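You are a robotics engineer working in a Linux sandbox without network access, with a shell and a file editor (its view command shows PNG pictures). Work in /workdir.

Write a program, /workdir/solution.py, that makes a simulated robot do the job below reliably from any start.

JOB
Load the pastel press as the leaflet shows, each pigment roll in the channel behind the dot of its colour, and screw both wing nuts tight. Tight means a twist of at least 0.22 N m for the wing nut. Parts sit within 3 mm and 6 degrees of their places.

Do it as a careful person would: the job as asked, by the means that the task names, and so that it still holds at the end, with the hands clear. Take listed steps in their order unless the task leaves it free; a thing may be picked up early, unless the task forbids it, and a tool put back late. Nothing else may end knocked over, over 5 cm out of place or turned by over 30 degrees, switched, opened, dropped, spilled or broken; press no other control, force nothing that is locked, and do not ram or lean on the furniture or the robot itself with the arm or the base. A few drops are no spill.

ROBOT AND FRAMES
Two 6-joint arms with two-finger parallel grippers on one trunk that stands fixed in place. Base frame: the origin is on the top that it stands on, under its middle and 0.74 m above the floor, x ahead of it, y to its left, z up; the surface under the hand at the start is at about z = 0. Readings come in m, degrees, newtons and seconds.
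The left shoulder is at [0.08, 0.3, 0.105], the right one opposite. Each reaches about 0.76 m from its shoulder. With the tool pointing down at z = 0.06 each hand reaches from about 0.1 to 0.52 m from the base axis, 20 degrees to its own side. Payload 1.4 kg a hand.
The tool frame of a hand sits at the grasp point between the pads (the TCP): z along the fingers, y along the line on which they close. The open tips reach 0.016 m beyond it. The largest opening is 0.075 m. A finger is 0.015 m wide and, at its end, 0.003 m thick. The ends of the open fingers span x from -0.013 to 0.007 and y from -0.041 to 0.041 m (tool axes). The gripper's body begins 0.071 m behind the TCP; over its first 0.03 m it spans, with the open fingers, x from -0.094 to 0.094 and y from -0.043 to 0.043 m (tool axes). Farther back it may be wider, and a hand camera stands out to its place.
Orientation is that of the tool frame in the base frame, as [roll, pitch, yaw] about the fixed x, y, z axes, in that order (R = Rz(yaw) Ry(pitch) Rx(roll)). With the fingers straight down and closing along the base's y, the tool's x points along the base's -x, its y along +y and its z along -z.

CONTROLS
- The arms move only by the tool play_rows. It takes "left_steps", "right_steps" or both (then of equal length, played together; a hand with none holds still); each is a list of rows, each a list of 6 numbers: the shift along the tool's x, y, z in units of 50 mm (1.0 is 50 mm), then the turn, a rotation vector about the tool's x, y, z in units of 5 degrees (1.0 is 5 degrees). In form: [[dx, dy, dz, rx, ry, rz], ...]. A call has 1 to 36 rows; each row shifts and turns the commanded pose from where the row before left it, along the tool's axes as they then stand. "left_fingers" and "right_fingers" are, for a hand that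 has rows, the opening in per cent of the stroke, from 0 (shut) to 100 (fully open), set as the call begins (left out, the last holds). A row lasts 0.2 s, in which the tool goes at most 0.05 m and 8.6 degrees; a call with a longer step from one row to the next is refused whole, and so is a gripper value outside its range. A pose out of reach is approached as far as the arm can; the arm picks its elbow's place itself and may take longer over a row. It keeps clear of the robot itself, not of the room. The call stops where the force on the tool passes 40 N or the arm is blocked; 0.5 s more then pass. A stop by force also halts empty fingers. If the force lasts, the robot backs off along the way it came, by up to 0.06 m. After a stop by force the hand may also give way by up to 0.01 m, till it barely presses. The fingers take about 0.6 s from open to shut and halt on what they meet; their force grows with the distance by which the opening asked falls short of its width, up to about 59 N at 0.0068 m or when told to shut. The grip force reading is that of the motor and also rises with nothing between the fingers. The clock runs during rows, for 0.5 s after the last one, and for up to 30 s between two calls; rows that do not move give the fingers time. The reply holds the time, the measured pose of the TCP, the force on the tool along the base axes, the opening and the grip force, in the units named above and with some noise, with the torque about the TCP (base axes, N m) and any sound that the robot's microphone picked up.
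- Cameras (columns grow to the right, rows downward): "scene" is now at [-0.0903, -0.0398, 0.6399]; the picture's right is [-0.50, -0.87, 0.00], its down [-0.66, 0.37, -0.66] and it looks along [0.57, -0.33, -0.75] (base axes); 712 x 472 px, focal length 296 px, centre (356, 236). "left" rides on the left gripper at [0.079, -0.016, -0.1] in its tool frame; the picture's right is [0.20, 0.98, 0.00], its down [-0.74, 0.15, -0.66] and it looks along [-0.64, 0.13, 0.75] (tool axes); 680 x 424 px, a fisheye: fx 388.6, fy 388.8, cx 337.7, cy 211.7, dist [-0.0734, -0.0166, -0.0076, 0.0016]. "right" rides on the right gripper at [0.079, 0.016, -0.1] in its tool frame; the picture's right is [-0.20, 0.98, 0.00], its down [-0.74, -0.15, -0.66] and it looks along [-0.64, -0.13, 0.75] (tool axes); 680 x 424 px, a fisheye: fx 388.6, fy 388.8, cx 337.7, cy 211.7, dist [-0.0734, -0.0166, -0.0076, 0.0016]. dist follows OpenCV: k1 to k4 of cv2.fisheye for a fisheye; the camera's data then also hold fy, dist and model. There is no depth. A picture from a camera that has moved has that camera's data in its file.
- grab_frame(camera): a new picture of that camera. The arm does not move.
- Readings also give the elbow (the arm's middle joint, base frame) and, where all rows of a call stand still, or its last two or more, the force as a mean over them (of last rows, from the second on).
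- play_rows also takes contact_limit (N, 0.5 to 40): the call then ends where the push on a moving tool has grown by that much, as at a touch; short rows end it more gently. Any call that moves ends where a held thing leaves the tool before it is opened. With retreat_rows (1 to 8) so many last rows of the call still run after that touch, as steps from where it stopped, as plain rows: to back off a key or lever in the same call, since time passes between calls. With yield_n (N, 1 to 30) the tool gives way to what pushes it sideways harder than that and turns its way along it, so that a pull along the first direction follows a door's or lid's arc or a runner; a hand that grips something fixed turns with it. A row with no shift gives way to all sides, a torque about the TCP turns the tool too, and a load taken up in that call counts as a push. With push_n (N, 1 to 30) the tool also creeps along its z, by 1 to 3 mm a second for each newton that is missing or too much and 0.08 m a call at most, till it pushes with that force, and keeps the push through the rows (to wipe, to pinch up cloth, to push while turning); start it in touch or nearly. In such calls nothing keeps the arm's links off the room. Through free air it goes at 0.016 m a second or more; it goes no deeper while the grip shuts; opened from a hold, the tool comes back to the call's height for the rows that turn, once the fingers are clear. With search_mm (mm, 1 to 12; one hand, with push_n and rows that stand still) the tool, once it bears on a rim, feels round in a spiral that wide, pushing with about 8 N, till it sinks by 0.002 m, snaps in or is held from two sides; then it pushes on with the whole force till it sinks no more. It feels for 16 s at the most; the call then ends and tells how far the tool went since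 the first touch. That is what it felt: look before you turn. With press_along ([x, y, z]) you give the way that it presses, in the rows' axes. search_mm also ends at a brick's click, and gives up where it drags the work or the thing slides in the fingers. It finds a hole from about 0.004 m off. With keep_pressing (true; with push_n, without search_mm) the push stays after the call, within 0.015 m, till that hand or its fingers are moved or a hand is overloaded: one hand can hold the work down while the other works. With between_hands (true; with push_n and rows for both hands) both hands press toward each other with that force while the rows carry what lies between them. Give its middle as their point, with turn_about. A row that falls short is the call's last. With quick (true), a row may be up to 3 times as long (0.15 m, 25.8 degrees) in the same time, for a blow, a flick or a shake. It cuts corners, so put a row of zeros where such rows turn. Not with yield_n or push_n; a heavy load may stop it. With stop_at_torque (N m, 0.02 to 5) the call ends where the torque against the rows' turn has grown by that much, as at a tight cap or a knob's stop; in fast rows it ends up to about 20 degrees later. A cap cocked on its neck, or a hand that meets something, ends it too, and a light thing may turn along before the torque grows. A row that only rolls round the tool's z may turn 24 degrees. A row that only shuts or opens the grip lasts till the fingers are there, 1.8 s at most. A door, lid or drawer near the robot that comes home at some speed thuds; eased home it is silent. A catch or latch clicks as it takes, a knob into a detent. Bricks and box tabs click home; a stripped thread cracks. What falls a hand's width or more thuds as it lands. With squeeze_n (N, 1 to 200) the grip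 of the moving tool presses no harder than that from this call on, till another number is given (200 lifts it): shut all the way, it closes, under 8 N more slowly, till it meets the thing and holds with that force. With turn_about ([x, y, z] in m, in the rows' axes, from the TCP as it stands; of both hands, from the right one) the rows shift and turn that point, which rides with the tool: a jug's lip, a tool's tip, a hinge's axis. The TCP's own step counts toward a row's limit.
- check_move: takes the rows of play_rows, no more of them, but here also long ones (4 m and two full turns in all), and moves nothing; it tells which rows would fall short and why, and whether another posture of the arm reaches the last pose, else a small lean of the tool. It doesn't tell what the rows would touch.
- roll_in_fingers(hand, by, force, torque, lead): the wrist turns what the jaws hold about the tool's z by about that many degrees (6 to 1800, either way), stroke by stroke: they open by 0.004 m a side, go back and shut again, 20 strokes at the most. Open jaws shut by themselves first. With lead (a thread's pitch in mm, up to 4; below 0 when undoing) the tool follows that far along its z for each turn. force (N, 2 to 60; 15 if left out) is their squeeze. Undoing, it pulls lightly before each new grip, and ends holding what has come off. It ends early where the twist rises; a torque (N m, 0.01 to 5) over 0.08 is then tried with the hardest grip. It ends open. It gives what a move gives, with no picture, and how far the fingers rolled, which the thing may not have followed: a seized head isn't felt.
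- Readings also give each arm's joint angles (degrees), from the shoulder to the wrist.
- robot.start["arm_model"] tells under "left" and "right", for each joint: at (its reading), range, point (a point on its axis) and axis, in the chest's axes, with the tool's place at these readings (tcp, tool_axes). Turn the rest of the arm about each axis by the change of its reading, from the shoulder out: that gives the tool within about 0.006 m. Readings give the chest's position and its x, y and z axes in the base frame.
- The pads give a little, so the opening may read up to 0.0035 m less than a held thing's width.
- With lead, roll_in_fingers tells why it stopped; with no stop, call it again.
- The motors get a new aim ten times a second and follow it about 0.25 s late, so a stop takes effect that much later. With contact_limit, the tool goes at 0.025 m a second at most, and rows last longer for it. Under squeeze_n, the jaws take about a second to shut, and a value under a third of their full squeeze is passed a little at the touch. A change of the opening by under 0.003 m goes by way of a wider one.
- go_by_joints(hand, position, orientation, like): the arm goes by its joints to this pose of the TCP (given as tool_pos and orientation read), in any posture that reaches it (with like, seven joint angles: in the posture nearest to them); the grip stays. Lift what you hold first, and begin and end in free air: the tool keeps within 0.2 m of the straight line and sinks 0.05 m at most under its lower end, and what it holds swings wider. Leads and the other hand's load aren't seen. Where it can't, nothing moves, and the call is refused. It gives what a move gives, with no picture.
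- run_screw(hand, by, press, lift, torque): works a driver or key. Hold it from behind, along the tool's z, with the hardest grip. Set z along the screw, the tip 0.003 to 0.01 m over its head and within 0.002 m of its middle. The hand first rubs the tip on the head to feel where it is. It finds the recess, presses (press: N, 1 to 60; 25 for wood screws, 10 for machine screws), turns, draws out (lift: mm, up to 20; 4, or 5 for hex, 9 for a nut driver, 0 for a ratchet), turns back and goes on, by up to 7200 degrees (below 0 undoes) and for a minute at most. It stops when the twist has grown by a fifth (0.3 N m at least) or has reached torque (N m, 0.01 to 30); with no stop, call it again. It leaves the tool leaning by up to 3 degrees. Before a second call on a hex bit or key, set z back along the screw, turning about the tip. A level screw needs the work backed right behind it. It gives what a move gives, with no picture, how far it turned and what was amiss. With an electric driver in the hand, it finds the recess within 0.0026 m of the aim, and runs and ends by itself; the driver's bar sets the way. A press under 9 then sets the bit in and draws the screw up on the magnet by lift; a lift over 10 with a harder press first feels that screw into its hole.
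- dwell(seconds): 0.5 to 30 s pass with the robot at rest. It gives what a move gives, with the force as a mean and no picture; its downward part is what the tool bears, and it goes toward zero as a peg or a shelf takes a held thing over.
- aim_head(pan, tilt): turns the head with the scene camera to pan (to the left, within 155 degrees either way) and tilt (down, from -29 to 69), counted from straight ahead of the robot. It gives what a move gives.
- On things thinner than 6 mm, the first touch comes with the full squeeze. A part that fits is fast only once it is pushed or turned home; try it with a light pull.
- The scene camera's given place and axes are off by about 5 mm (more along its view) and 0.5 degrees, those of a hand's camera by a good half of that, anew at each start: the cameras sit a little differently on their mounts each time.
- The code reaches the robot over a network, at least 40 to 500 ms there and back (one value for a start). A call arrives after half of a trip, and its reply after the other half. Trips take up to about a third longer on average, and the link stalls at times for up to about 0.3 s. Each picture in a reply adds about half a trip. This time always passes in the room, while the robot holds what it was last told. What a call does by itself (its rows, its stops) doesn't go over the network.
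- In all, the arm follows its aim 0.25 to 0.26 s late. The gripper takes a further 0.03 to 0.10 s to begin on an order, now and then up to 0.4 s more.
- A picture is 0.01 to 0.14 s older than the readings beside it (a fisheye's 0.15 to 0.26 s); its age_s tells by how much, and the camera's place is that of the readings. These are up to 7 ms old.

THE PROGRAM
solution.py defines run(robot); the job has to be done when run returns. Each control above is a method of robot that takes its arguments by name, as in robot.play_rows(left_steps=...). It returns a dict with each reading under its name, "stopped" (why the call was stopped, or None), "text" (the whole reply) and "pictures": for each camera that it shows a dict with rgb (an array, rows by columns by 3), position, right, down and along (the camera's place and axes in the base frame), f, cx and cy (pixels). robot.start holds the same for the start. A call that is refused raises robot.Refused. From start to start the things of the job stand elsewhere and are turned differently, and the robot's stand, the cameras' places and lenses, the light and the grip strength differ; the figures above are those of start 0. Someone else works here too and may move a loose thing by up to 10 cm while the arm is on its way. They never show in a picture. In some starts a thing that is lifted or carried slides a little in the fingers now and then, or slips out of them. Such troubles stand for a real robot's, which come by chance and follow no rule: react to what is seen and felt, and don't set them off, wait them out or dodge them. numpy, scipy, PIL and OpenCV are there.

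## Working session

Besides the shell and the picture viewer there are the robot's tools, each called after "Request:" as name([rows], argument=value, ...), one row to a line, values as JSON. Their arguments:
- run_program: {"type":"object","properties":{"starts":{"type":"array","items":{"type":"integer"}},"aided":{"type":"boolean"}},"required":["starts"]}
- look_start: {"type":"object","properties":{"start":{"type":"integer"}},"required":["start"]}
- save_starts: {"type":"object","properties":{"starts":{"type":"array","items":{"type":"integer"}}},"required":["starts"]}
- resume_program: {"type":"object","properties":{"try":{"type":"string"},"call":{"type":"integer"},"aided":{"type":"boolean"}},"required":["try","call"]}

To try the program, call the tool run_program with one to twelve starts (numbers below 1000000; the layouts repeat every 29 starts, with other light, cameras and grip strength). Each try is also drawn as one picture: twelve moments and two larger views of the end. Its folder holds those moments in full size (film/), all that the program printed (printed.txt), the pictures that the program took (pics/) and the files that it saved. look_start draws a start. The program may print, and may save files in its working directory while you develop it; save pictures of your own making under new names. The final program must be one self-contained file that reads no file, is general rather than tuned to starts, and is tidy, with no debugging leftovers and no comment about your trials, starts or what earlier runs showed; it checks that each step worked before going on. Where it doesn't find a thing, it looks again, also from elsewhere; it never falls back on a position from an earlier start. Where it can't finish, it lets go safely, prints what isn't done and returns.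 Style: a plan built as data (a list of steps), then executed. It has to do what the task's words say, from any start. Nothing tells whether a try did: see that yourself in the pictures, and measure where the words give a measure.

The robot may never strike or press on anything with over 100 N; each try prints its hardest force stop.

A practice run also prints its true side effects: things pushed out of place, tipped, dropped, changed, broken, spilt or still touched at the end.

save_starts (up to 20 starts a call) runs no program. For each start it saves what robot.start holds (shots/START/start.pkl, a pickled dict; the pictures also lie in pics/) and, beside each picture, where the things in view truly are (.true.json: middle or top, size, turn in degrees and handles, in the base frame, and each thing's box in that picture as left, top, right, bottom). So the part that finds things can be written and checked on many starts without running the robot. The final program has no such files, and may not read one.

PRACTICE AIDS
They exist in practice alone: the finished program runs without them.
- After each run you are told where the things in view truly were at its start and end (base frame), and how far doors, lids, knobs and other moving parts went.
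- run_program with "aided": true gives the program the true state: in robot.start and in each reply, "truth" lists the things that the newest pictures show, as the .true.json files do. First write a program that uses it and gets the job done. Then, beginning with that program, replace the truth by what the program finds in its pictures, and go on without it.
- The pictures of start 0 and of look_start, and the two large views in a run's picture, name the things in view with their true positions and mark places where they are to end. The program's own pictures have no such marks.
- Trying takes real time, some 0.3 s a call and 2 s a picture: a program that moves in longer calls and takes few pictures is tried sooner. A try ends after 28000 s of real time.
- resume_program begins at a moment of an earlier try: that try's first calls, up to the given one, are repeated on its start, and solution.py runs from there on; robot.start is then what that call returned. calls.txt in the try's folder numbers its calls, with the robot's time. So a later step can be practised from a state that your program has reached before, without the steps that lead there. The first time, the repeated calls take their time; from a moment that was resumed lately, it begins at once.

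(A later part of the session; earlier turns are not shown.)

```bash
cd /workdir; cat > dev/kin.py <<'E'
import numpy as np
from scipy.spatial.transform import Rotation as Rot

def rotv(v): return Rot.from_rotvec(v).as_matrix()
def logr(R): return Rot.from_matrix(R).as_rotvec()
def pose(R, p):
    T = np.eye(4); T[:3,:3] = R; T[:3,3] = p; return T
def inv(T): return pose(T[:3,:3].T, -T[:3,:3].T @ T[:3,3])
def rz(a): return rotv([0,0,np.radians(a)])
def ry(a): return rotv([0,np.radians(a),0])
def rx(a): return rotv([np.radians(a),0,0])
def tool(p, yaw=0, tilt=0, roll=0):
    """fingers down, camera looking along azimuth yaw, fingers leaning that way by tilt"""
    return pose(rz(yaw) @ rx(roll) @ ry(-tilt) @ np.diag([-1.,1,-1]), p)
def read_pose(r, h):
    return pose(Rot.from_euler('xyz', r[h+'_orientation'], degrees=True).as_matrix(), r[h+'_tool_pos'])
J=[0,1,3,4,5,6]
class Kin:
    def __init__(s, start, h):
        m = start['arm_model'][h]; c = np.array(start['chest position'])
        s.q0 = np.radians(np.array(m['at'])[J]); s.lim = np.radians(np.array(m['range'])[J])
        s.pt = np.array(m['point'])[J] + c
        s.ax = np.array(m['axis'])[J]; s.ax /= np.linalg.norm(s.ax,axis=1)[:,None]
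        s.T0 = pose(Rot.from_matrix(np.array(m['tool_axes']).T).as_matrix(), np.array(m['tcp']) + c)
        s.K=[np.cross(np.eye(3),a) for a in s.ax]
    def fk(s, q, jac=False):
        R = np.eye(3); t=np.zeros(3); A=[];P=[]
        for i in range(6):
            A.append(R@s.ax[i]); P.append(R@s.pt[i]+t)
            d=q[i]-s.q0[i]; K=s.K[i]
            Ri=np.eye(3)+np.sin(d)*K+(1-np.cos(d))*K@K
            t=t+R@(s.pt[i]-Ri@s.pt[i]); R=R@Ri
        T = pose(R,t) @ s.T0
        if not jac: return T
        A=np.array(A);P=np.array(P)
        return T, np.vstack([np.cross(A, T[:3,3]-P).T, A.T]), P
    def ik(s, T, q=None, n=40):
        if q is None:
            q = s.q0.copy()
            az=np.arctan2(*(T[:2,3]-s.pt[0,:2])[::-1]); q[0]=az*s.ax[0,2]
        for _ in range(n):
            F, Jm, _p = s.fk(q, True)
            e = np.r_[T[:3,3]-F[:3,3], 0.2*logr(T[:3,:3]@F[:3,:3].T)]
            if np.abs(e).max()<2e-6: break
            Jm[3:]*=0.2
            d = np.linalg.solve(Jm.T@Jm+1e-5*np.eye(6), Jm.T@e)
            d*=min(1,0.4/np.abs(d).max())
            q = np.clip(q+d, s.lim[:,0], s.lim[:,1])
        return q, np.linalg.norm(e)
def joints(r,h): return np.radians(np.array(r[h+'_joint angles'])[J])
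E
cat > dev/ex.py <<'E'
import pickle, numpy as np
from kin import *
class Ex:
    def __init__(s, robot, h):
        s.r=robot; s.h=h; s.k=Kin(ST(robot),h); s.last=robot.start; s.cmd=read_pose(robot.start,h); s.log=[]; s.pics=[]
    def rows(s, Ts):
        out=[]
        for T in Ts:
            D=inv(s.cmd)@T; out.append([float(x) for x in np.r_[D[:3,3]/0.05, np.degrees(logr(D[:3,:3]))/5]]); s.cmd=T
        return out
    def play(s, Ts, fingers=None, **kw):
        a={s.h+'_steps':s.rows(Ts)}
        if fingers is not None: a[s.h+'_fingers']=fingers
        s.last=s.r.play_rows(**a,**kw)
        s.note(kw)
        if s.last['stopped']: print('STOP',s.last['stopped'])
        return s.last
    def note(s,kw=None):
        s.log.append(dict(cmd=s.cmd.copy(),kw=kw,**{k:v for k,v in s.last.items() if k not in('pictures',)}))
    def line(s,T,step=0.03,turn=6,hold=1,**kw):
        D=inv(s.cmd)@T; w=logr(D[:3,:3]); n=int(max(1,np.ceil(np.linalg.norm(D[:3,3])/step),np.ceil(np.degrees(np.linalg.norm(w))/turn)))
        Ts=[s.cmd@pose(rotv(w*i/n),D[:3,3]*i/n) for i in range(1,n+1)]+[T]*hold
        while len(Ts)>36: s.play(Ts[:36],**kw); Ts=Ts[36:]
        return s.play(Ts,**kw)
    def joint(s,T,**kw):
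        q0,_=s.k.ik(s.cmd,joints(s.last,s.h)); q1,e=s.k.ik(T)
        if e>1e-3: print('unreachable',e,np.degrees(q1).round(1))
        n=2
        while True:
            Ts=[s.k.fk(q0+(q1-q0)*i/n) for i in range(n+1)]
            D=[inv(a)@b for a,b in zip(Ts,Ts[1:])]
            if max(np.linalg.norm(d[:3,3]) for d in D)<0.035 and max(np.linalg.norm(logr(d[:3,:3])) for d in D)<0.11: break
            n+=1
        Ts=Ts[1:]+[Ts[-1]]
        while len(Ts)>36: s.play(Ts[:36],**kw); Ts=Ts[36:]
        return s.play(Ts,**kw)
    def T(s): return read_pose(s.last,s.h)
    def pic(s,cam=None):
        cam=cam or s.h
        r=s.r.grab_frame(camera=cam); p=r['pictures'][cam]
        p=dict(p); p['truth']=r.get('truth'); p['q']=joints(s.last,s.h); p['T']=s.T(); p['opening']=s.last[s.h+'_opening']; p['cam']=cam; p['cmd']=s.cmd.copy()
        s.pics.append(p); return p
    def show(s,tag=''):
        T=s.T(); D=inv(s.cmd)@T; qc,_=s.k.ik(s.cmd,joints(s.last,s.h))
        print(tag,'t',s.last['time_s'],'p',T[:3,3].round(4),'err',((T[:3,3]-s.cmd[:3,3])*1e3).round(1),np.degrees(logr(T[:3,:3]@s.cmd[:3,:3].T)).round(1),'q',np.degrees(joints(s.last,s.h)).round(1),'dq',np.degrees(s.k.ik(T,qc)[0]-qc).round(2),'F',s.last[s.h+'_force'],s.last[s.h+'_ft_torque'],'g',s.last[s.h+'_opening'],s.last[s.h+'_gripper_force'])
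    def save(s):
        pickle.dump(dict(log=s.log,pics=s.pics),open(f'ex_{s.h}.pkl','wb'))
def ST(robot):
    return robot.start if 'arm_model' in robot.start else pickle.load(open('/workdir/shots/7/start.pkl','rb'))
E
cat > solution.py <<'E'
import sys; sys.path.insert(0,'/workdir/dev')
from ex import *
np.set_printoptions(suppress=True,linewidth=200)
def run(robot):
    e=Ex(robot,'right')
    e.cmd=tool([0.4,-0.3,0.125]) if 0 else e.cmd
    e.line(e.cmd); e.show('hold')
    for p,yaw,tilt in [([0.42,-0.25,0.13],0,0),([0.43,-0.22,0.12],-45,0),([0.40,-0.25,0.13],45,0),([0.50,-0.20,0.09],20,15),([0.53,-0.16,0.08],-40,15),([0.45,-0.19,0.11],20,0),
                       ([0.55,-0.48,0.10],-25,25),([0.60,-0.51,0.07],-25,35),([0.40,-0.25,0.13],0,0),([0.33,-0.06,0.08],45,0),([0.34,-0.055,0.06],45,0),([0.34,-0.055,0.06],0,20),([0.25,-0.11,0.08],45,-10),([0.25,-0.11,0.07],-20,0)]:
        e.joint(tool(p,yaw,tilt)); e.show(); e.pic()
    e.pic('scene')
    for f in (60,30,0):
        e.play([e.cmd]*5,fingers=f); e.show(); e.pic()
    e.save()
E
```

```text
(no output)
```

Request:
run_program(starts=[7], aided=true)

```text
start 7: the program ran to its end; ended at 62 s after 36 calls; force stops 0; side effects: none; picture: runs/005_start7/film.png
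truly, at the start (base frame, m): lower mould middle [0.554, -0.181, 0.019], turned -67.0 degrees; steel-backed upper mould middle [0.66, -0.54, 0.02], turned 180.0 degrees; blue pigment roll middle [0.242, -0.098, 0.026], turned 135.0 degrees; yellow pigment roll middle [0.203, -0.059, 0.026], turned 135.0 degrees; red pigment roll middle [0.281, -0.136, 0.026], turned 135.0 degrees; wing nut middle [0.351, -0.045, 0.023], turned 135.0 degrees; wing nut middle [0.291, 0.016, 0.023], turned 135.0 degrees; press bed middle [0.455, -0.252, 0.042], turned 135.0 degrees; press work board middle [0.45, -0.257, 0.011], turned 135.0 degrees; leaflet middle [0.282, -0.518, 0.133], turned 131.0 degrees
truly, at the end (base frame, m): lower mould middle [0.554, -0.181, 0.019], turned -67.0 degrees; steel-backed upper mould middle [0.66, -0.54, 0.02], turned 180.0 degrees; blue pigment roll middle [0.242, -0.098, 0.026], turned 135.0 degrees; yellow pigment roll middle [0.203, -0.059, 0.026], turned 135.0 degrees; red pigment roll middle [0.281, -0.136, 0.026], turned 135.0 degrees; wing nut middle [0.351, -0.045, 0.023], turned 135.0 degrees; wing nut middle [0.291, 0.016, 0.023], turned 135.0 degrees; press work board middle [0.45, -0.257, 0.011], turned 135.0 degrees; press bed middle [0.455, -0.252, 0.042], turned 135.0 degrees; leaflet middle [0.281, -0.528, 0.133], turned 133.0 degrees
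achable 0.004662640906676864 [16.2 43.8 47.3 88.  90.  -3.8]
 t 22.6 p [ 0.4601 -0.1881  0.1021] err [ 6.7  0.9 -7.3] [-0.3 -0.9 -0.4] q [16.2 44.7 47.5 86.2 90.5 -3.4] dq [ 0.02  0.74  0.3  -1.82  0.5   0.42] F [3.8, 1.1, 1.5] [-0.01, -0.03, -0.03] g 0.0749 0.0
 t 26.8 p [ 0.5501 -0.4778  0.1048] err [0.1 2.2 4.8] [ 0.  -0.3  0.7] q [-19.7  46.8  44.4  63.6  91.8   4.3] dq [ 0.15 -0.42 -0.28  0.38 -0.37 -0.42] F [-5.7, 2.3, -2.4] [-0.01, 0.01, 0.01] g 0.0749 0.0
 t 29.1 p [ 0.6017 -0.5047  0.0782] err [1.7 5.3 8.2] [ 0.2 -0.8  0.4] q [-20.4  50.7  46.9  46.9  92.    3.7] dq [ 0.42 -0.81 -0.16  0.33 -0.37  0.24] F [1.2, 0.3, 0.4] [0.02, 0.04, 0.01] g 0.0749 0.1
 t 33.2 p [ 0.4018 -0.2539  0.1261] err [ 1.8 -3.9 -3.9] [-0.5  0.4  0.3] q [ 7.  27.  70.9 82.5 90.5  6.8] dq [-0.38  0.71 -0.08 -0.17  0.45 -0.68] F [0.1, -0.4, -0.4] [0.0, 0.01, 0.0] g 0.0749 0.0
 t 36.8 p [ 0.3292 -0.0601  0.0847] err [-0.8 -0.1  4.7] [ 0.4 -0.2 -0.5] q [42.  29.6 76.3 73.7 89.9 -2.6] dq [-0.04 -0.61 -0.2   0.42 -0.12  0.46] F [0.8, -1.4, 0.7] [0.01, 0.01, 0.0] g 0.0749 0.0
 t 39.1 p [ 0.3373 -0.0548  0.0645] err [-2.7  0.2  4.5] [ 0.4 -0.2 -0.3] q [41.8 32.3 76.7 70.6 89.9 -2.9] dq [ 0.19 -0.97  0.42  0.15 -0.12  0.49] F [0.4, -0.6, 1.4] [0.0, 0.01, -0.02] g 0.0749 0.1
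 t 42.8 p [ 0.3384 -0.0569  0.0563] err [-1.6 -1.9 -3.7] [-0.5  1.1  0. ] q [ 42.6  17.2  99.7  49.3 103.   40.9] dq [-0.24  0.63 -0.11  0.57 -0.45 -0.17] F [2.5, 3.0, 0.2] [-0.04, 0.02, 0.01] g 0.0749 0.1
 t 46.6 p [ 0.2512 -0.1129  0.0803] err [ 1.2 -2.9  0.3] [-0.1 -0.8 -0.7] q [44.6 18.2 96.  75.3 90.5  0.4] dq [-0.36 -0.73  0.73 -0.5   0.53  0.43] F [-1.5, -2.3, -0.4] [0.0, -0.06, 0.0] g 0.0749 0.0
 t 50.7 p [ 0.2475 -0.111   0.0685] err [-2.5 -1.  -1.5] [-0.9  0.8  0.7] q [ 37.4   6.  111.4  63.8  90.2  56.8] dq [ 0.31  0.71 -0.33  0.82  0.19 -0.4 ] F [-0.3, 0.2, -0.1] [-0.01, -0.03, -0.03] g 0.0749 0.2
 t 54.5 p [ 0.2482 -0.1108  0.0686] err [-1.8 -0.8 -1.4] [-0.7  0.6  0.6] q [ 37.4   5.9 111.4  63.5  90.2  56.7] dq [ 0.25  0.5  -0.17  0.5   0.19 -0.35] F [2.1, 0.0, 0.1] [-0.01, 0.0, 0.01] g 0.0448 0.0
 t 57.5 p [ 0.248  -0.1107  0.0685] err [-2.  -0.7 -1.5] [-0.7  0.6  0.5] q [ 37.4   5.9 111.4  63.5  90.3  56.9] dq [ 0.31  0.55 -0.19  0.56  0.24 -0.19] F [0.1, 0.8, 0.0] [-0.01, 0.01, 0.03] g 0.023 0.0
 t 60.4 p [ 0.2479 -0.1111  0.0678] err [-2.1 -1.1 -2.2] [-0.6  0.4  0.5] q [ 37.3   5.6 111.8  63.3  90.2  56.9] dq [ 0.24  0.31  0.21  0.17  0.22 -0.26] F [0.4, 1.1, 0.9] [-0.01, 0.01, -0.02] g 0.0 40.6
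```

```bash
cd /workdir; cat > dev/sheet.py <<'E'
import sys,glob,cv2,numpy as np,os
def sheet(files,out,cols=2,scale=1.0):
    a=[]
    for f in files:
        i=cv2.resize(cv2.imread(f),(int(680*scale),int(424*scale)),interpolation=cv2.INTER_AREA if scale<1 else cv2.INTER_CUBIC); cv2.putText(i,os.path.basename(f),(4,14),0,0.5,(0,255,255),1); a.append(i)
    while len(a)%cols:a.append(a[0]*0)
    cv2.imwrite(out,np.vstack([np.hstack(a[i:i+cols]) for i in range(0,len(a),cols)]))
if __name__=='__main__':
    fs=sorted(glob.glob(sys.argv[1])); a,b=int(sys.argv[2]),int(sys.argv[3])
    cols=int(sys.argv[4]) if len(sys.argv)>4 else 2
    sheet(fs[a:b],sys.argv[6] if len(sys.argv)>6 else 'v/a.png',cols,float(sys.argv[5]) if len(sys.argv)>5 else 1)
E
python3 dev/sheet.py 'runs/005_start7/pics/*right.png' 1 9; python3 dev/sheet.py 'runs/005_start7/pics/*right.png' 10 18 2 1 v/b.png; head -8 runs/005_start7/printed.txt
```

```text
hold t 1.3 p [ 0.3987 -0.2962  0.1203] err [0.1 0.2 0. ] [0. 0. 0.] q [ 0.6 26.  73.8 81.3 90.1  0.8] dq [ 0.03  0.03 -0.04  0.01 -0.    0.03] F [0.3, 0.3, -0.6] [0.02, 0.0, 0.03] g 0.0749 0.1
 t 3.0 p [ 0.4195 -0.2522  0.1314] err [-0.5 -2.2  1.4] [ 0.1 -0.9  0.1] q [ 6.7 30.3 64.4 84.4 90.   6.7] dq [-0.29 -1.18  1.35 -1.08  0.01 -0.39] F [-2.3, 0.3, -0.6] [-0.01, -0.03, 0.02] g 0.0749 0.0
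 t 6.6 p [ 0.4287 -0.2207  0.1176] err [-1.3 -0.7 -2.4] [-0.1  0.8  0. ] q [ 6.8 30.9 67.  83.  90.  51.9] dq [-0.09  0.43 -0.02  0.37 -0.02 -0.09] F [2.2, -0.7, 0.8] [0.0, 0.0, -0.01] g 0.0749 0.0
 t 11.7 p [ 0.4005 -0.2519  0.1257] err [ 0.5 -1.9 -4.3] [-0.1  0.7 -0.7] q [ 11.9  25.1  73.8  81.9  90.  -32.3] dq [-0.37  0.74  0.03 -0.05 -0.02  0.33] F [1.2, 0.6, 0.7] [-0.03, -0.02, 0.0] g 0.0749 0.1
 t 14.7 p [ 0.4961 -0.2045  0.0939] err [-3.9 -4.5  3.9] [-0.4  0.3 -0.1] q [12.5 36.5 62.6 66.4 88.4 -7.3] dq [-0.32 -0.85  0.46  0.75  0.27 -0.32] F [-2.7, -0.8, -0.9] [-0.05, 0.0, 0.02] g 0.0749 0.0
 t 18.6 p [ 0.5311 -0.1606  0.0849] err [ 1.1 -0.6  4.9] [ 0.5 -0.6  0.4] q [ 16.4  54.6  32.5  83.6 102.1  55.2] dq [-0.2  -0.72  0.26 -0.41 -0.35 -0.57] F [-3.3, -0.9, -1.8] [0.0, -0.04, 0.02] g 0.0749 0.1
unreachable 0.004662640906676864 [16.2 43.8 47.3 88.  90.  -3.8]
 t 22.6 p [ 0.4601 -0.1881  0.1021] err [ 6.7  0.9 -7.3] [-0.3 -0.9 -0.4] q [16.2 44.7 47.5 86.2 90.5 -3.4] dq [ 0.02  0.74  0.3  -1.82  0.5   0.42] F [3.8, 1.1, 1.5] [-0.01, -0.03, -0.03] g 0.0749 0.0
```

View /workdir/v/a.png

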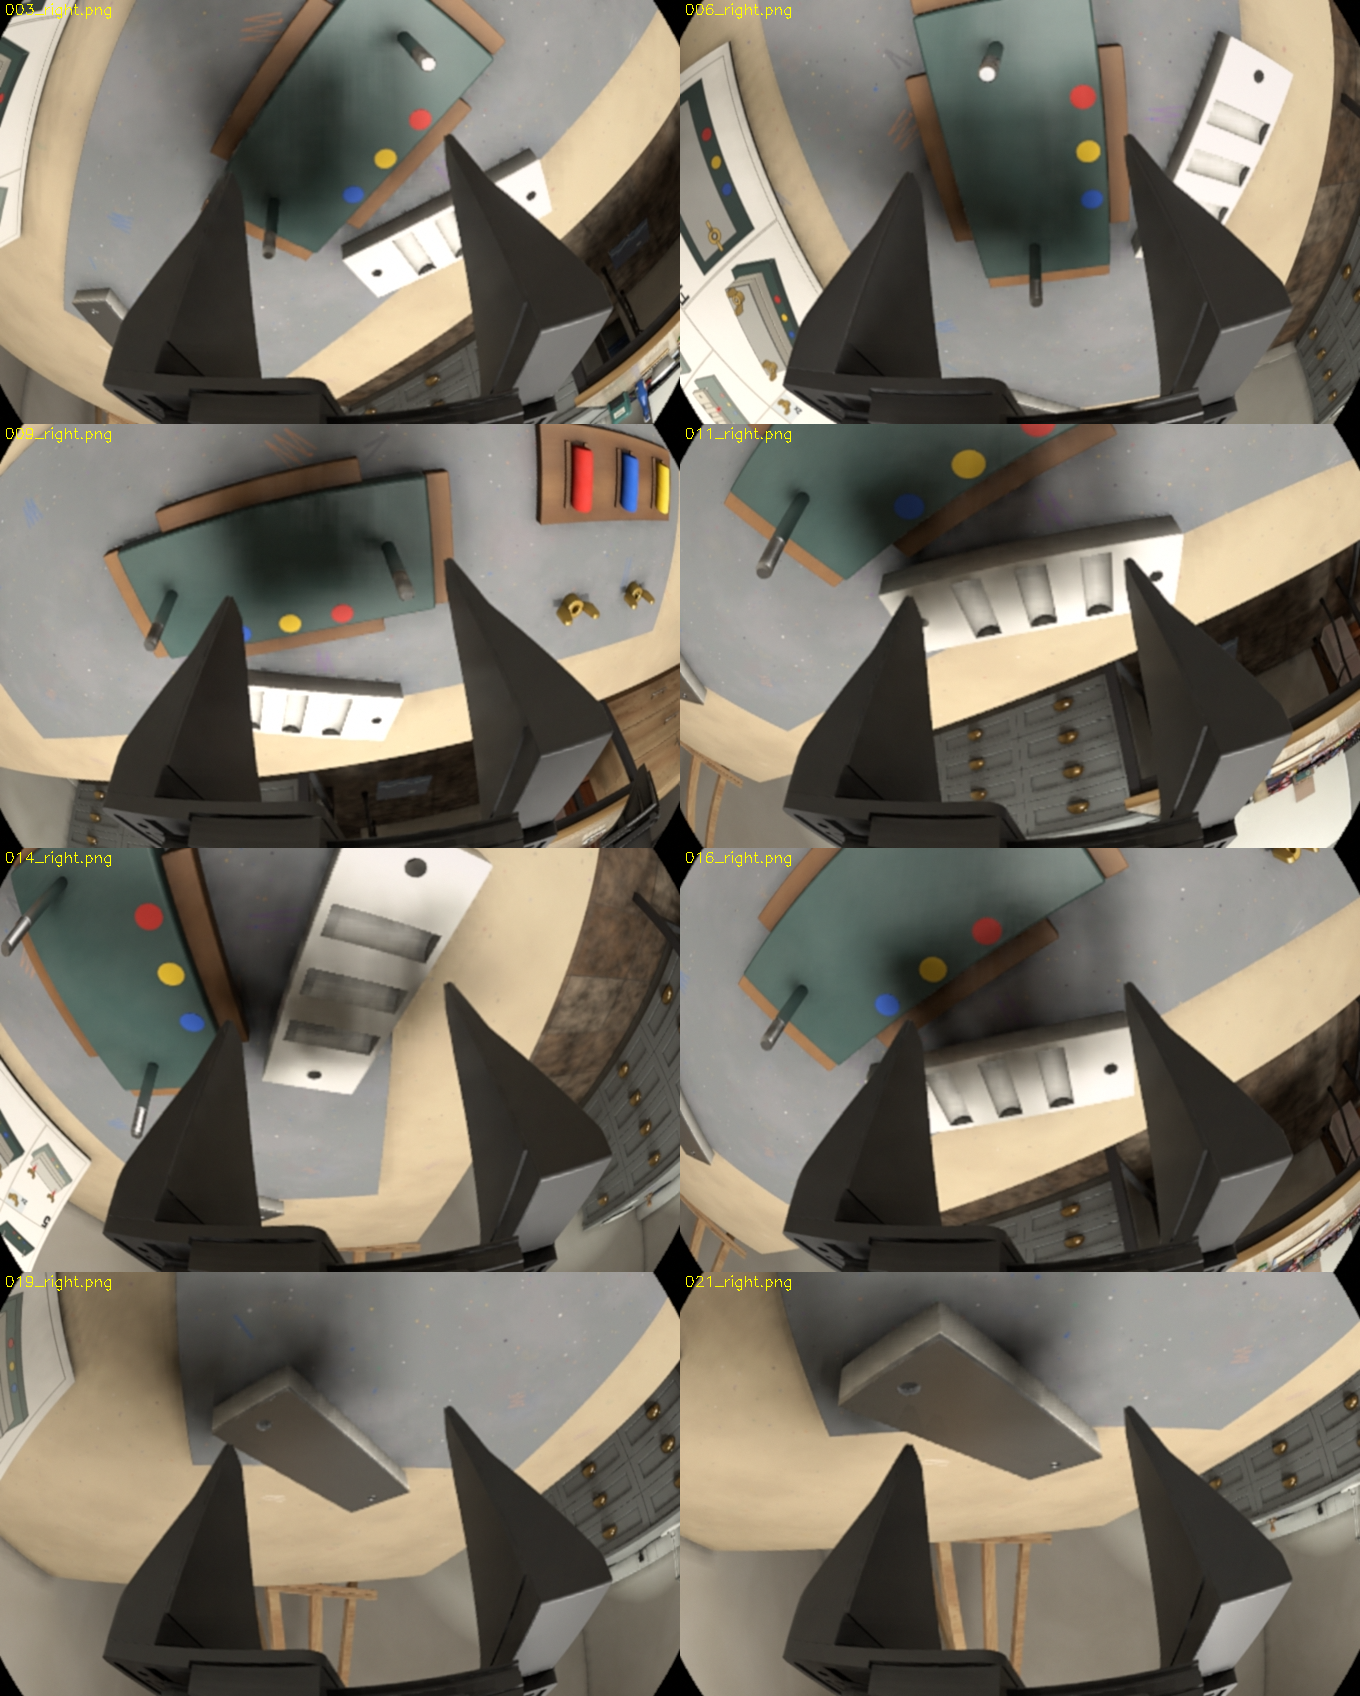

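View /workdir/v/b.png

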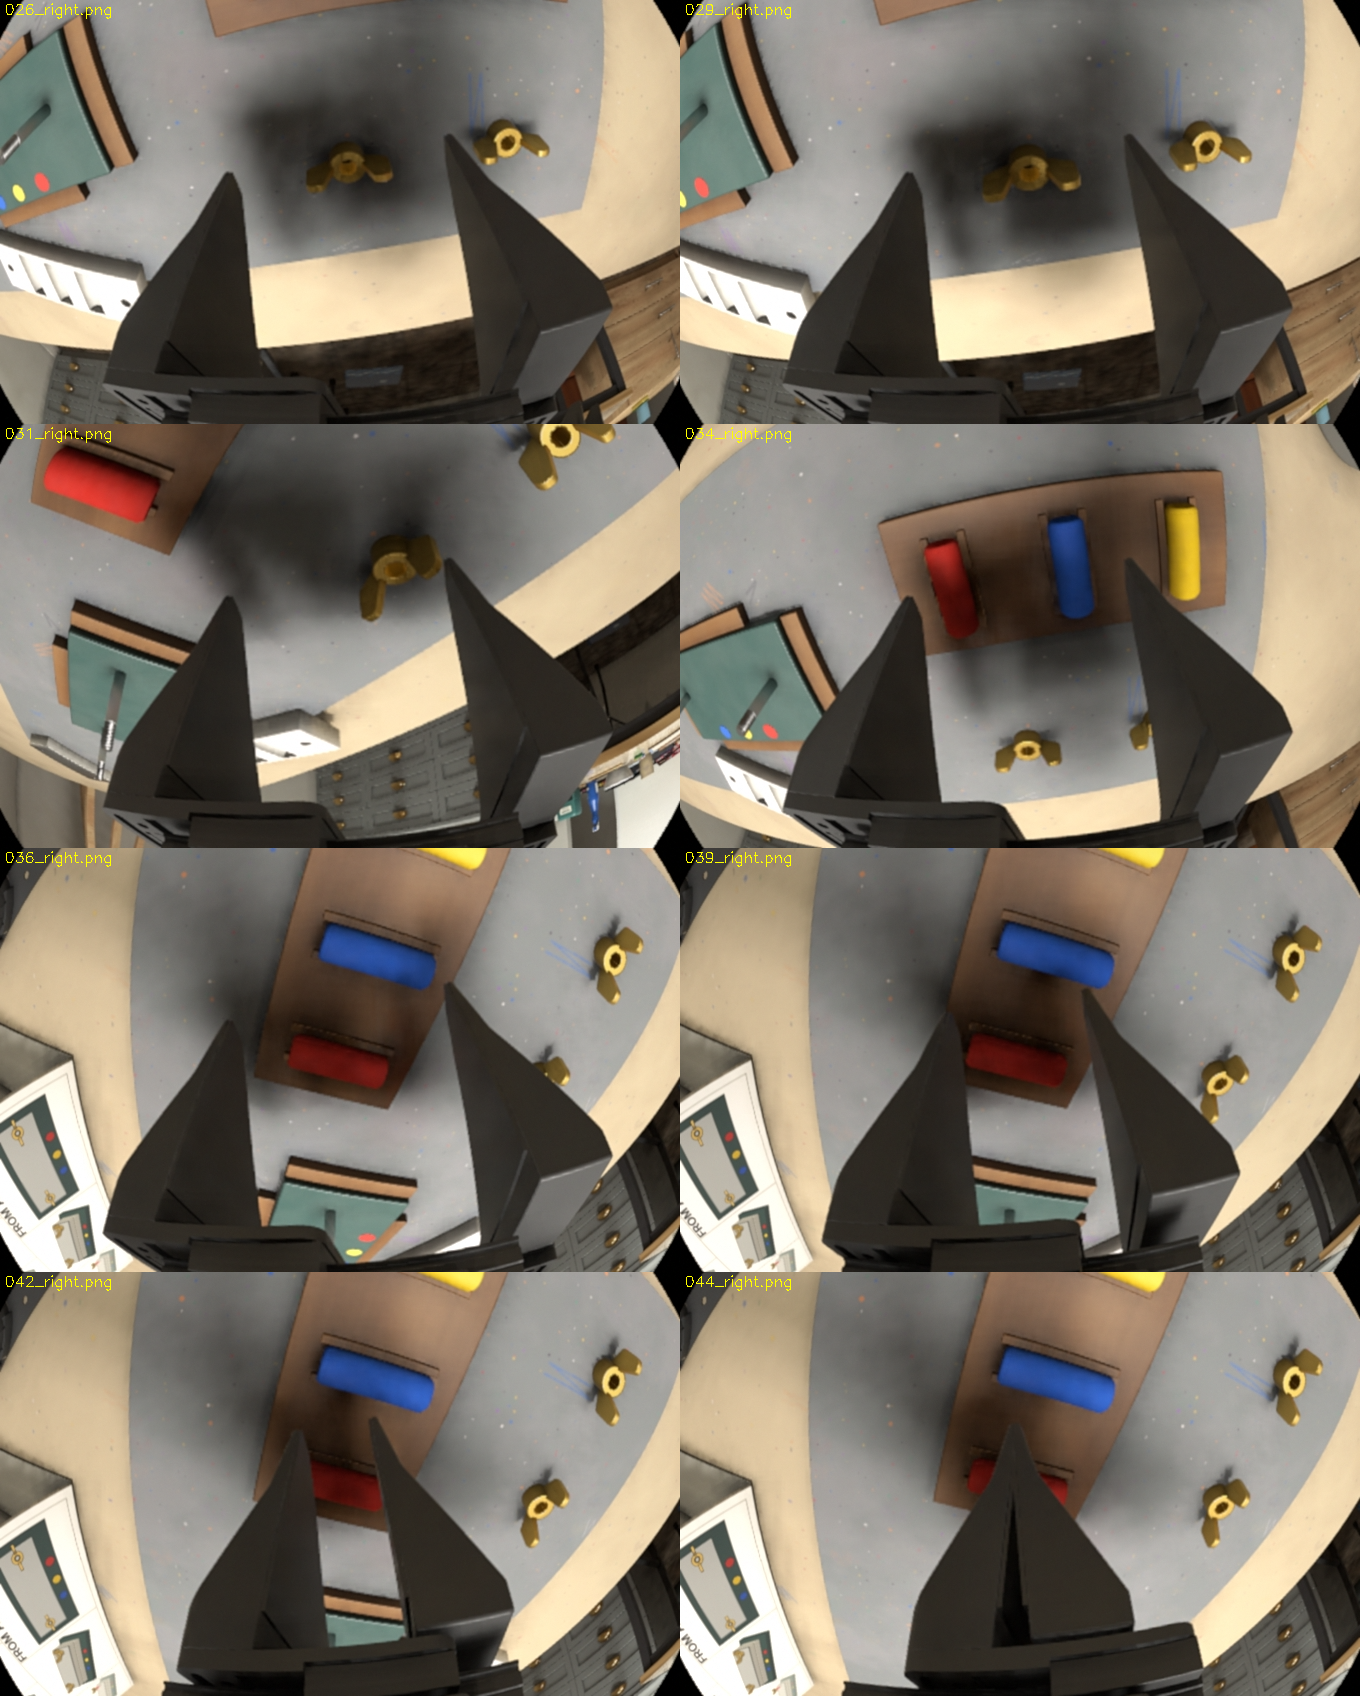

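```bash
cd /workdir; cat > dev/crop.py <<'E'
import sys,cv2,numpy as np
def crop(im,x0,y0,x1,y1,k,gamma=1.0,grid=True):
    c=cv2.resize(im[y0:y1,x0:x1],None,fx=k,fy=k,interpolation=cv2.INTER_CUBIC)
    if gamma!=1: c=(255*(c/255.)**gamma).astype(np.uint8)
    if grid:
        for x in range((x0//20+1)*20,x1,20): cv2.line(c,(int((x-x0+.5)*k),0),(int((x-x0+.5)*k),6),(0,255,255)); cv2.putText(c,str(x),(int((x-x0)*k)-10,18),0,0.35,(0,255,255))
        for y in range((y0//20+1)*20,y1,20): cv2.line(c,(0,int((y-y0+.5)*k)),(6,int((y-y0+.5)*k)),(0,255,255)); cv2.putText(c,str(y),(8,int((y-y0+.5)*k)+4),0,0.35,(0,255,255))
    return c
def tile(L,W=1500):
    rows=[];cur=[];w=0
    for c in L:
        if w+c.shape[1]>W and cur: rows.append(cur);cur=[];w=0
        cur.append(c);w+=c.shape[1]
    rows.append(cur);out=[]
    Wm=max(sum(c.shape[1] for c in r) for r in rows)
    for r in rows:
        h=max(c.shape[0] for c in r); a=np.hstack([np.pad(c,((0,h-c.shape[0]),(0,0),(0,0))) for c in r]); out.append(np.pad(a,((0,0),(0,Wm-a.shape[1]),(0,0))))
    return np.vstack(out)
E
python3 - <<'E'
import sys; sys.path.insert(0,'dev')
from crop import *
R=lambda n:cv2.imread(f'runs/005_start7/pics/{n:03d}_right.png')
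L=[crop(R(11),50,50,170,170,4),crop(R(14),0,20,100,120,4.8),crop(R(31),340,90,460,210,4,.7),crop(R(39),570,60,680,170,4),crop(R(29),470,100,590,190,4),crop(R(31),70,230,150,370,4),crop(R(21),140,20,440,220,3,.8),crop(R(14),300,0,500,130,3)]
cv2.imwrite('v/a.png',tile(L))
E
```

```text
(no output)
```

View /workdir/v/a.png

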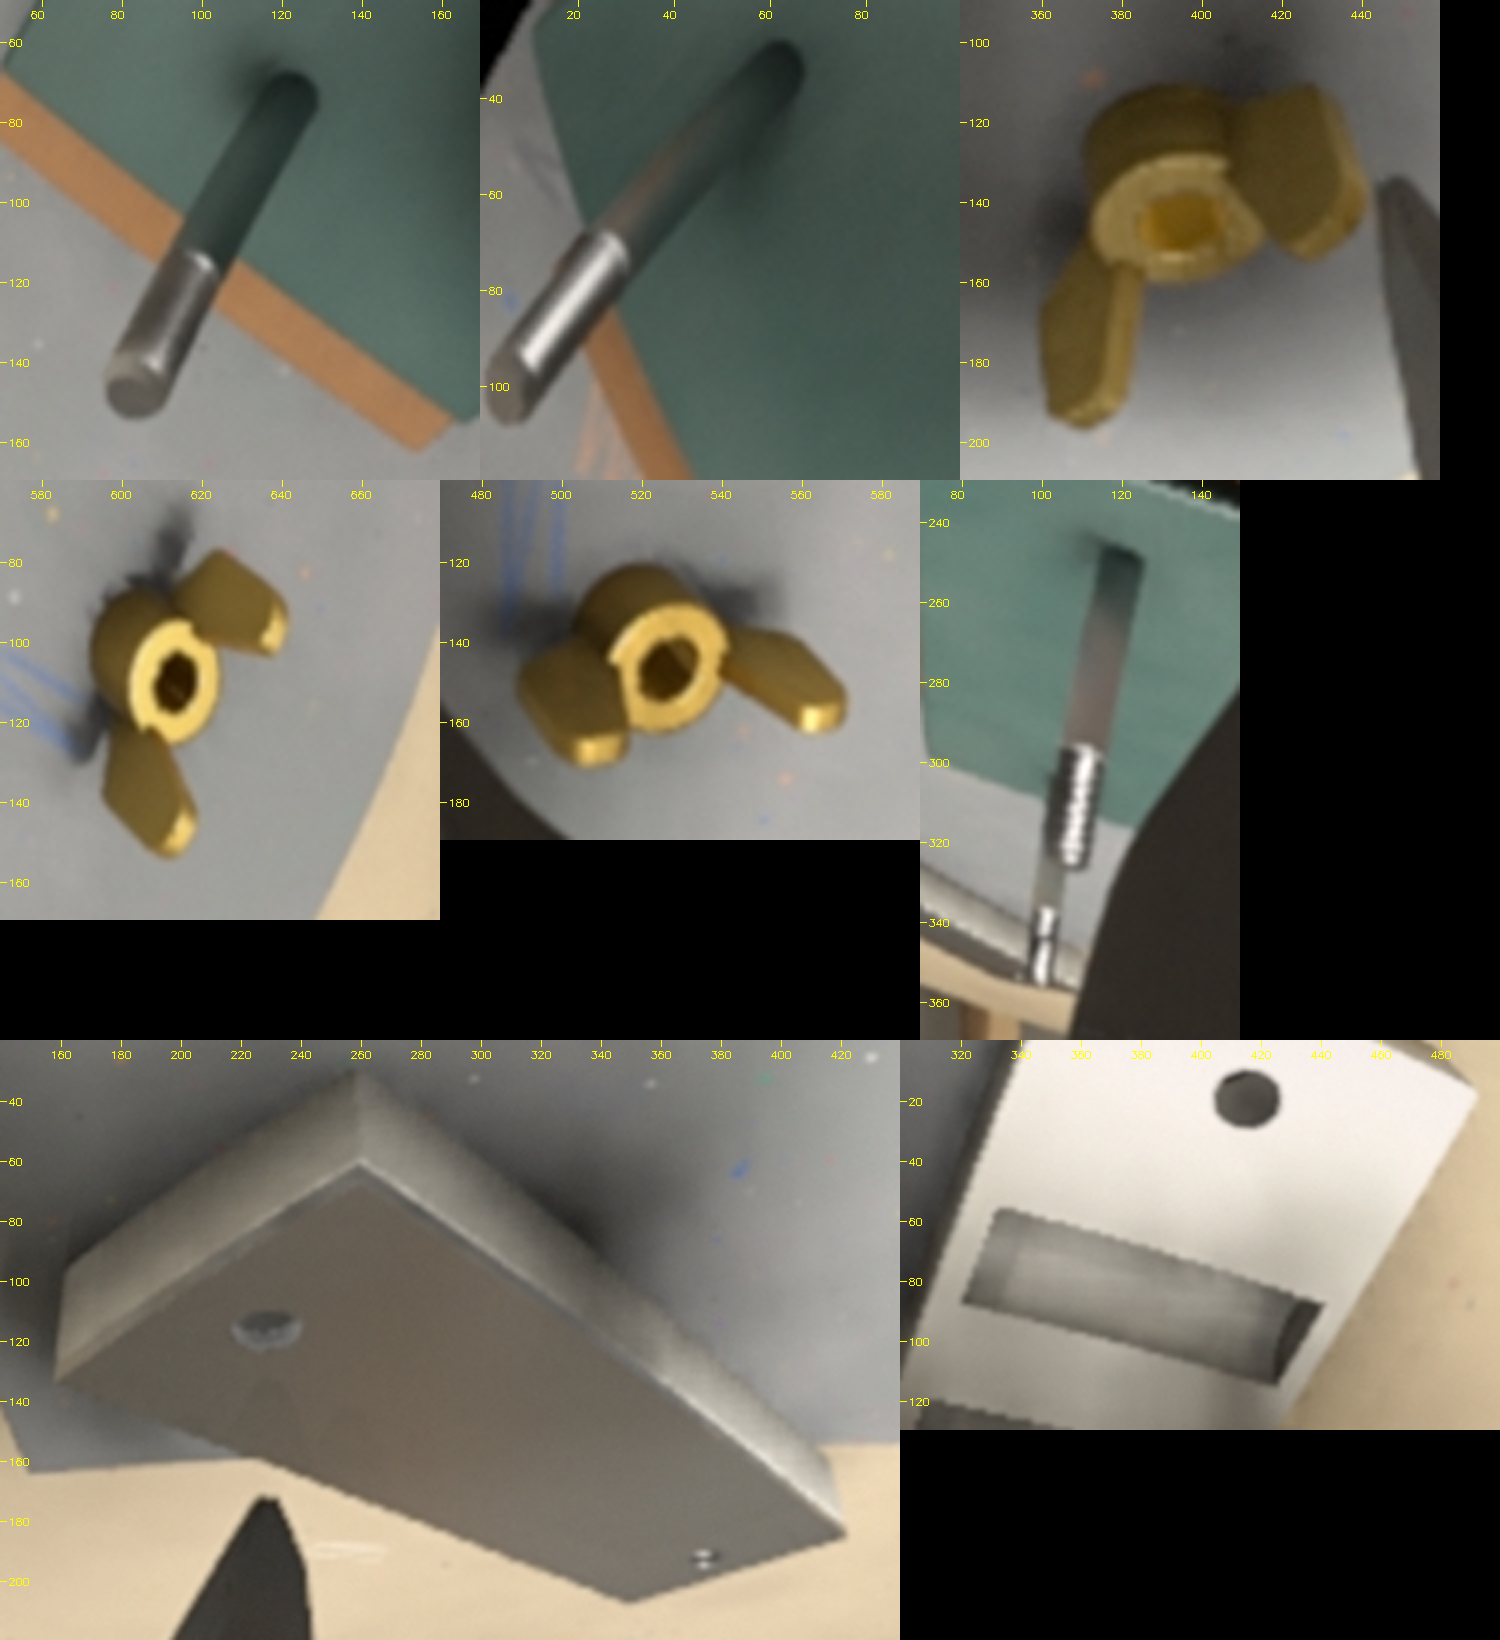

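```bash
cd /workdir; cat > dev/cam.py <<'E'
import numpy as np, cv2, pickle
from kin import *
class Cam:
    def __init__(s,p):
        s.rgb=p['rgb']; s.h,s.w=s.rgb.shape[:2]
        s.T=pose(Rot.from_matrix(np.array([p['right'],p['down'],p['along']]).T).as_matrix(),p['position'])
        s.f=np.array([p['f'],p.get('fy',p['f'])]); s.c=np.array([p['cx'],p['cy']]); s.k=p.get('dist')
        s.p=p
    def px(s,P):
        P=np.asarray(P,float)
        if s.k is None: return P[...,:2]/np.maximum(P[...,2:],1e-3)*s.f+s.c
        r=np.hypot(P[...,0],P[...,1])+1e-12; a=np.minimum(np.arctan2(r,P[...,2]),1.25); b=a*a; k=s.k
        return P[...,:2]*(a*(1+b*(k[0]+b*(k[1]+b*(k[2]+b*k[3]))))/r)[...,None]*s.f+s.c
    def ray(s,uv):
        m=(np.asarray(uv,float)-s.c)/s.f
        if s.k is None:
            d=np.concatenate([m,np.ones_like(m[...,:1])],-1); return d/np.linalg.norm(d,axis=-1,keepdims=True)
        rd=np.linalg.norm(m,axis=-1)+1e-12; A=np.linspace(0,1.3,400); b=A*A;k=s.k
        a=np.interp(rd,A*(1+b*(k[0]+b*(k[1]+b*(k[2]+b*k[3])))),A)
        return np.concatenate([m*(np.sin(a)/rd)[...,None],np.cos(a)[...,None]],-1)
def ap(T,P): return np.asarray(P,float)@T[:3,:3].T+T[:3,3]
def plane_view(c,Tco,z,x0,x1,y0,y1,res=0.0002):
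    X,Y=np.meshgrid(np.arange(x0,x1,res),np.arange(y1,y0,-res))
    uv=c.px(ap(Tco,np.stack([X,Y,X*0+z],-1))).astype(np.float32)
    return cv2.remap(c.rgb,uv[...,0],uv[...,1],cv2.INTER_CUBIC)
E
python3 - <<'E'
import sys; sys.path.insert(0,'dev')
from cam import *
from crop import *
D=pickle.load(open('runs/005_start7/ex_right.pkl','rb'))
L=[]
for i in (0,1,2):
    c=Cam(D['pics'][i]); im=c.rgb[...,::-1].copy()
    L.append(crop(im,[200,210,90][i],0,[520,470,470][i],[280,320,260][i],3,.7))
cv2.imwrite('v/a.png',tile(L,1800))
E
```

```text
(no output)
```

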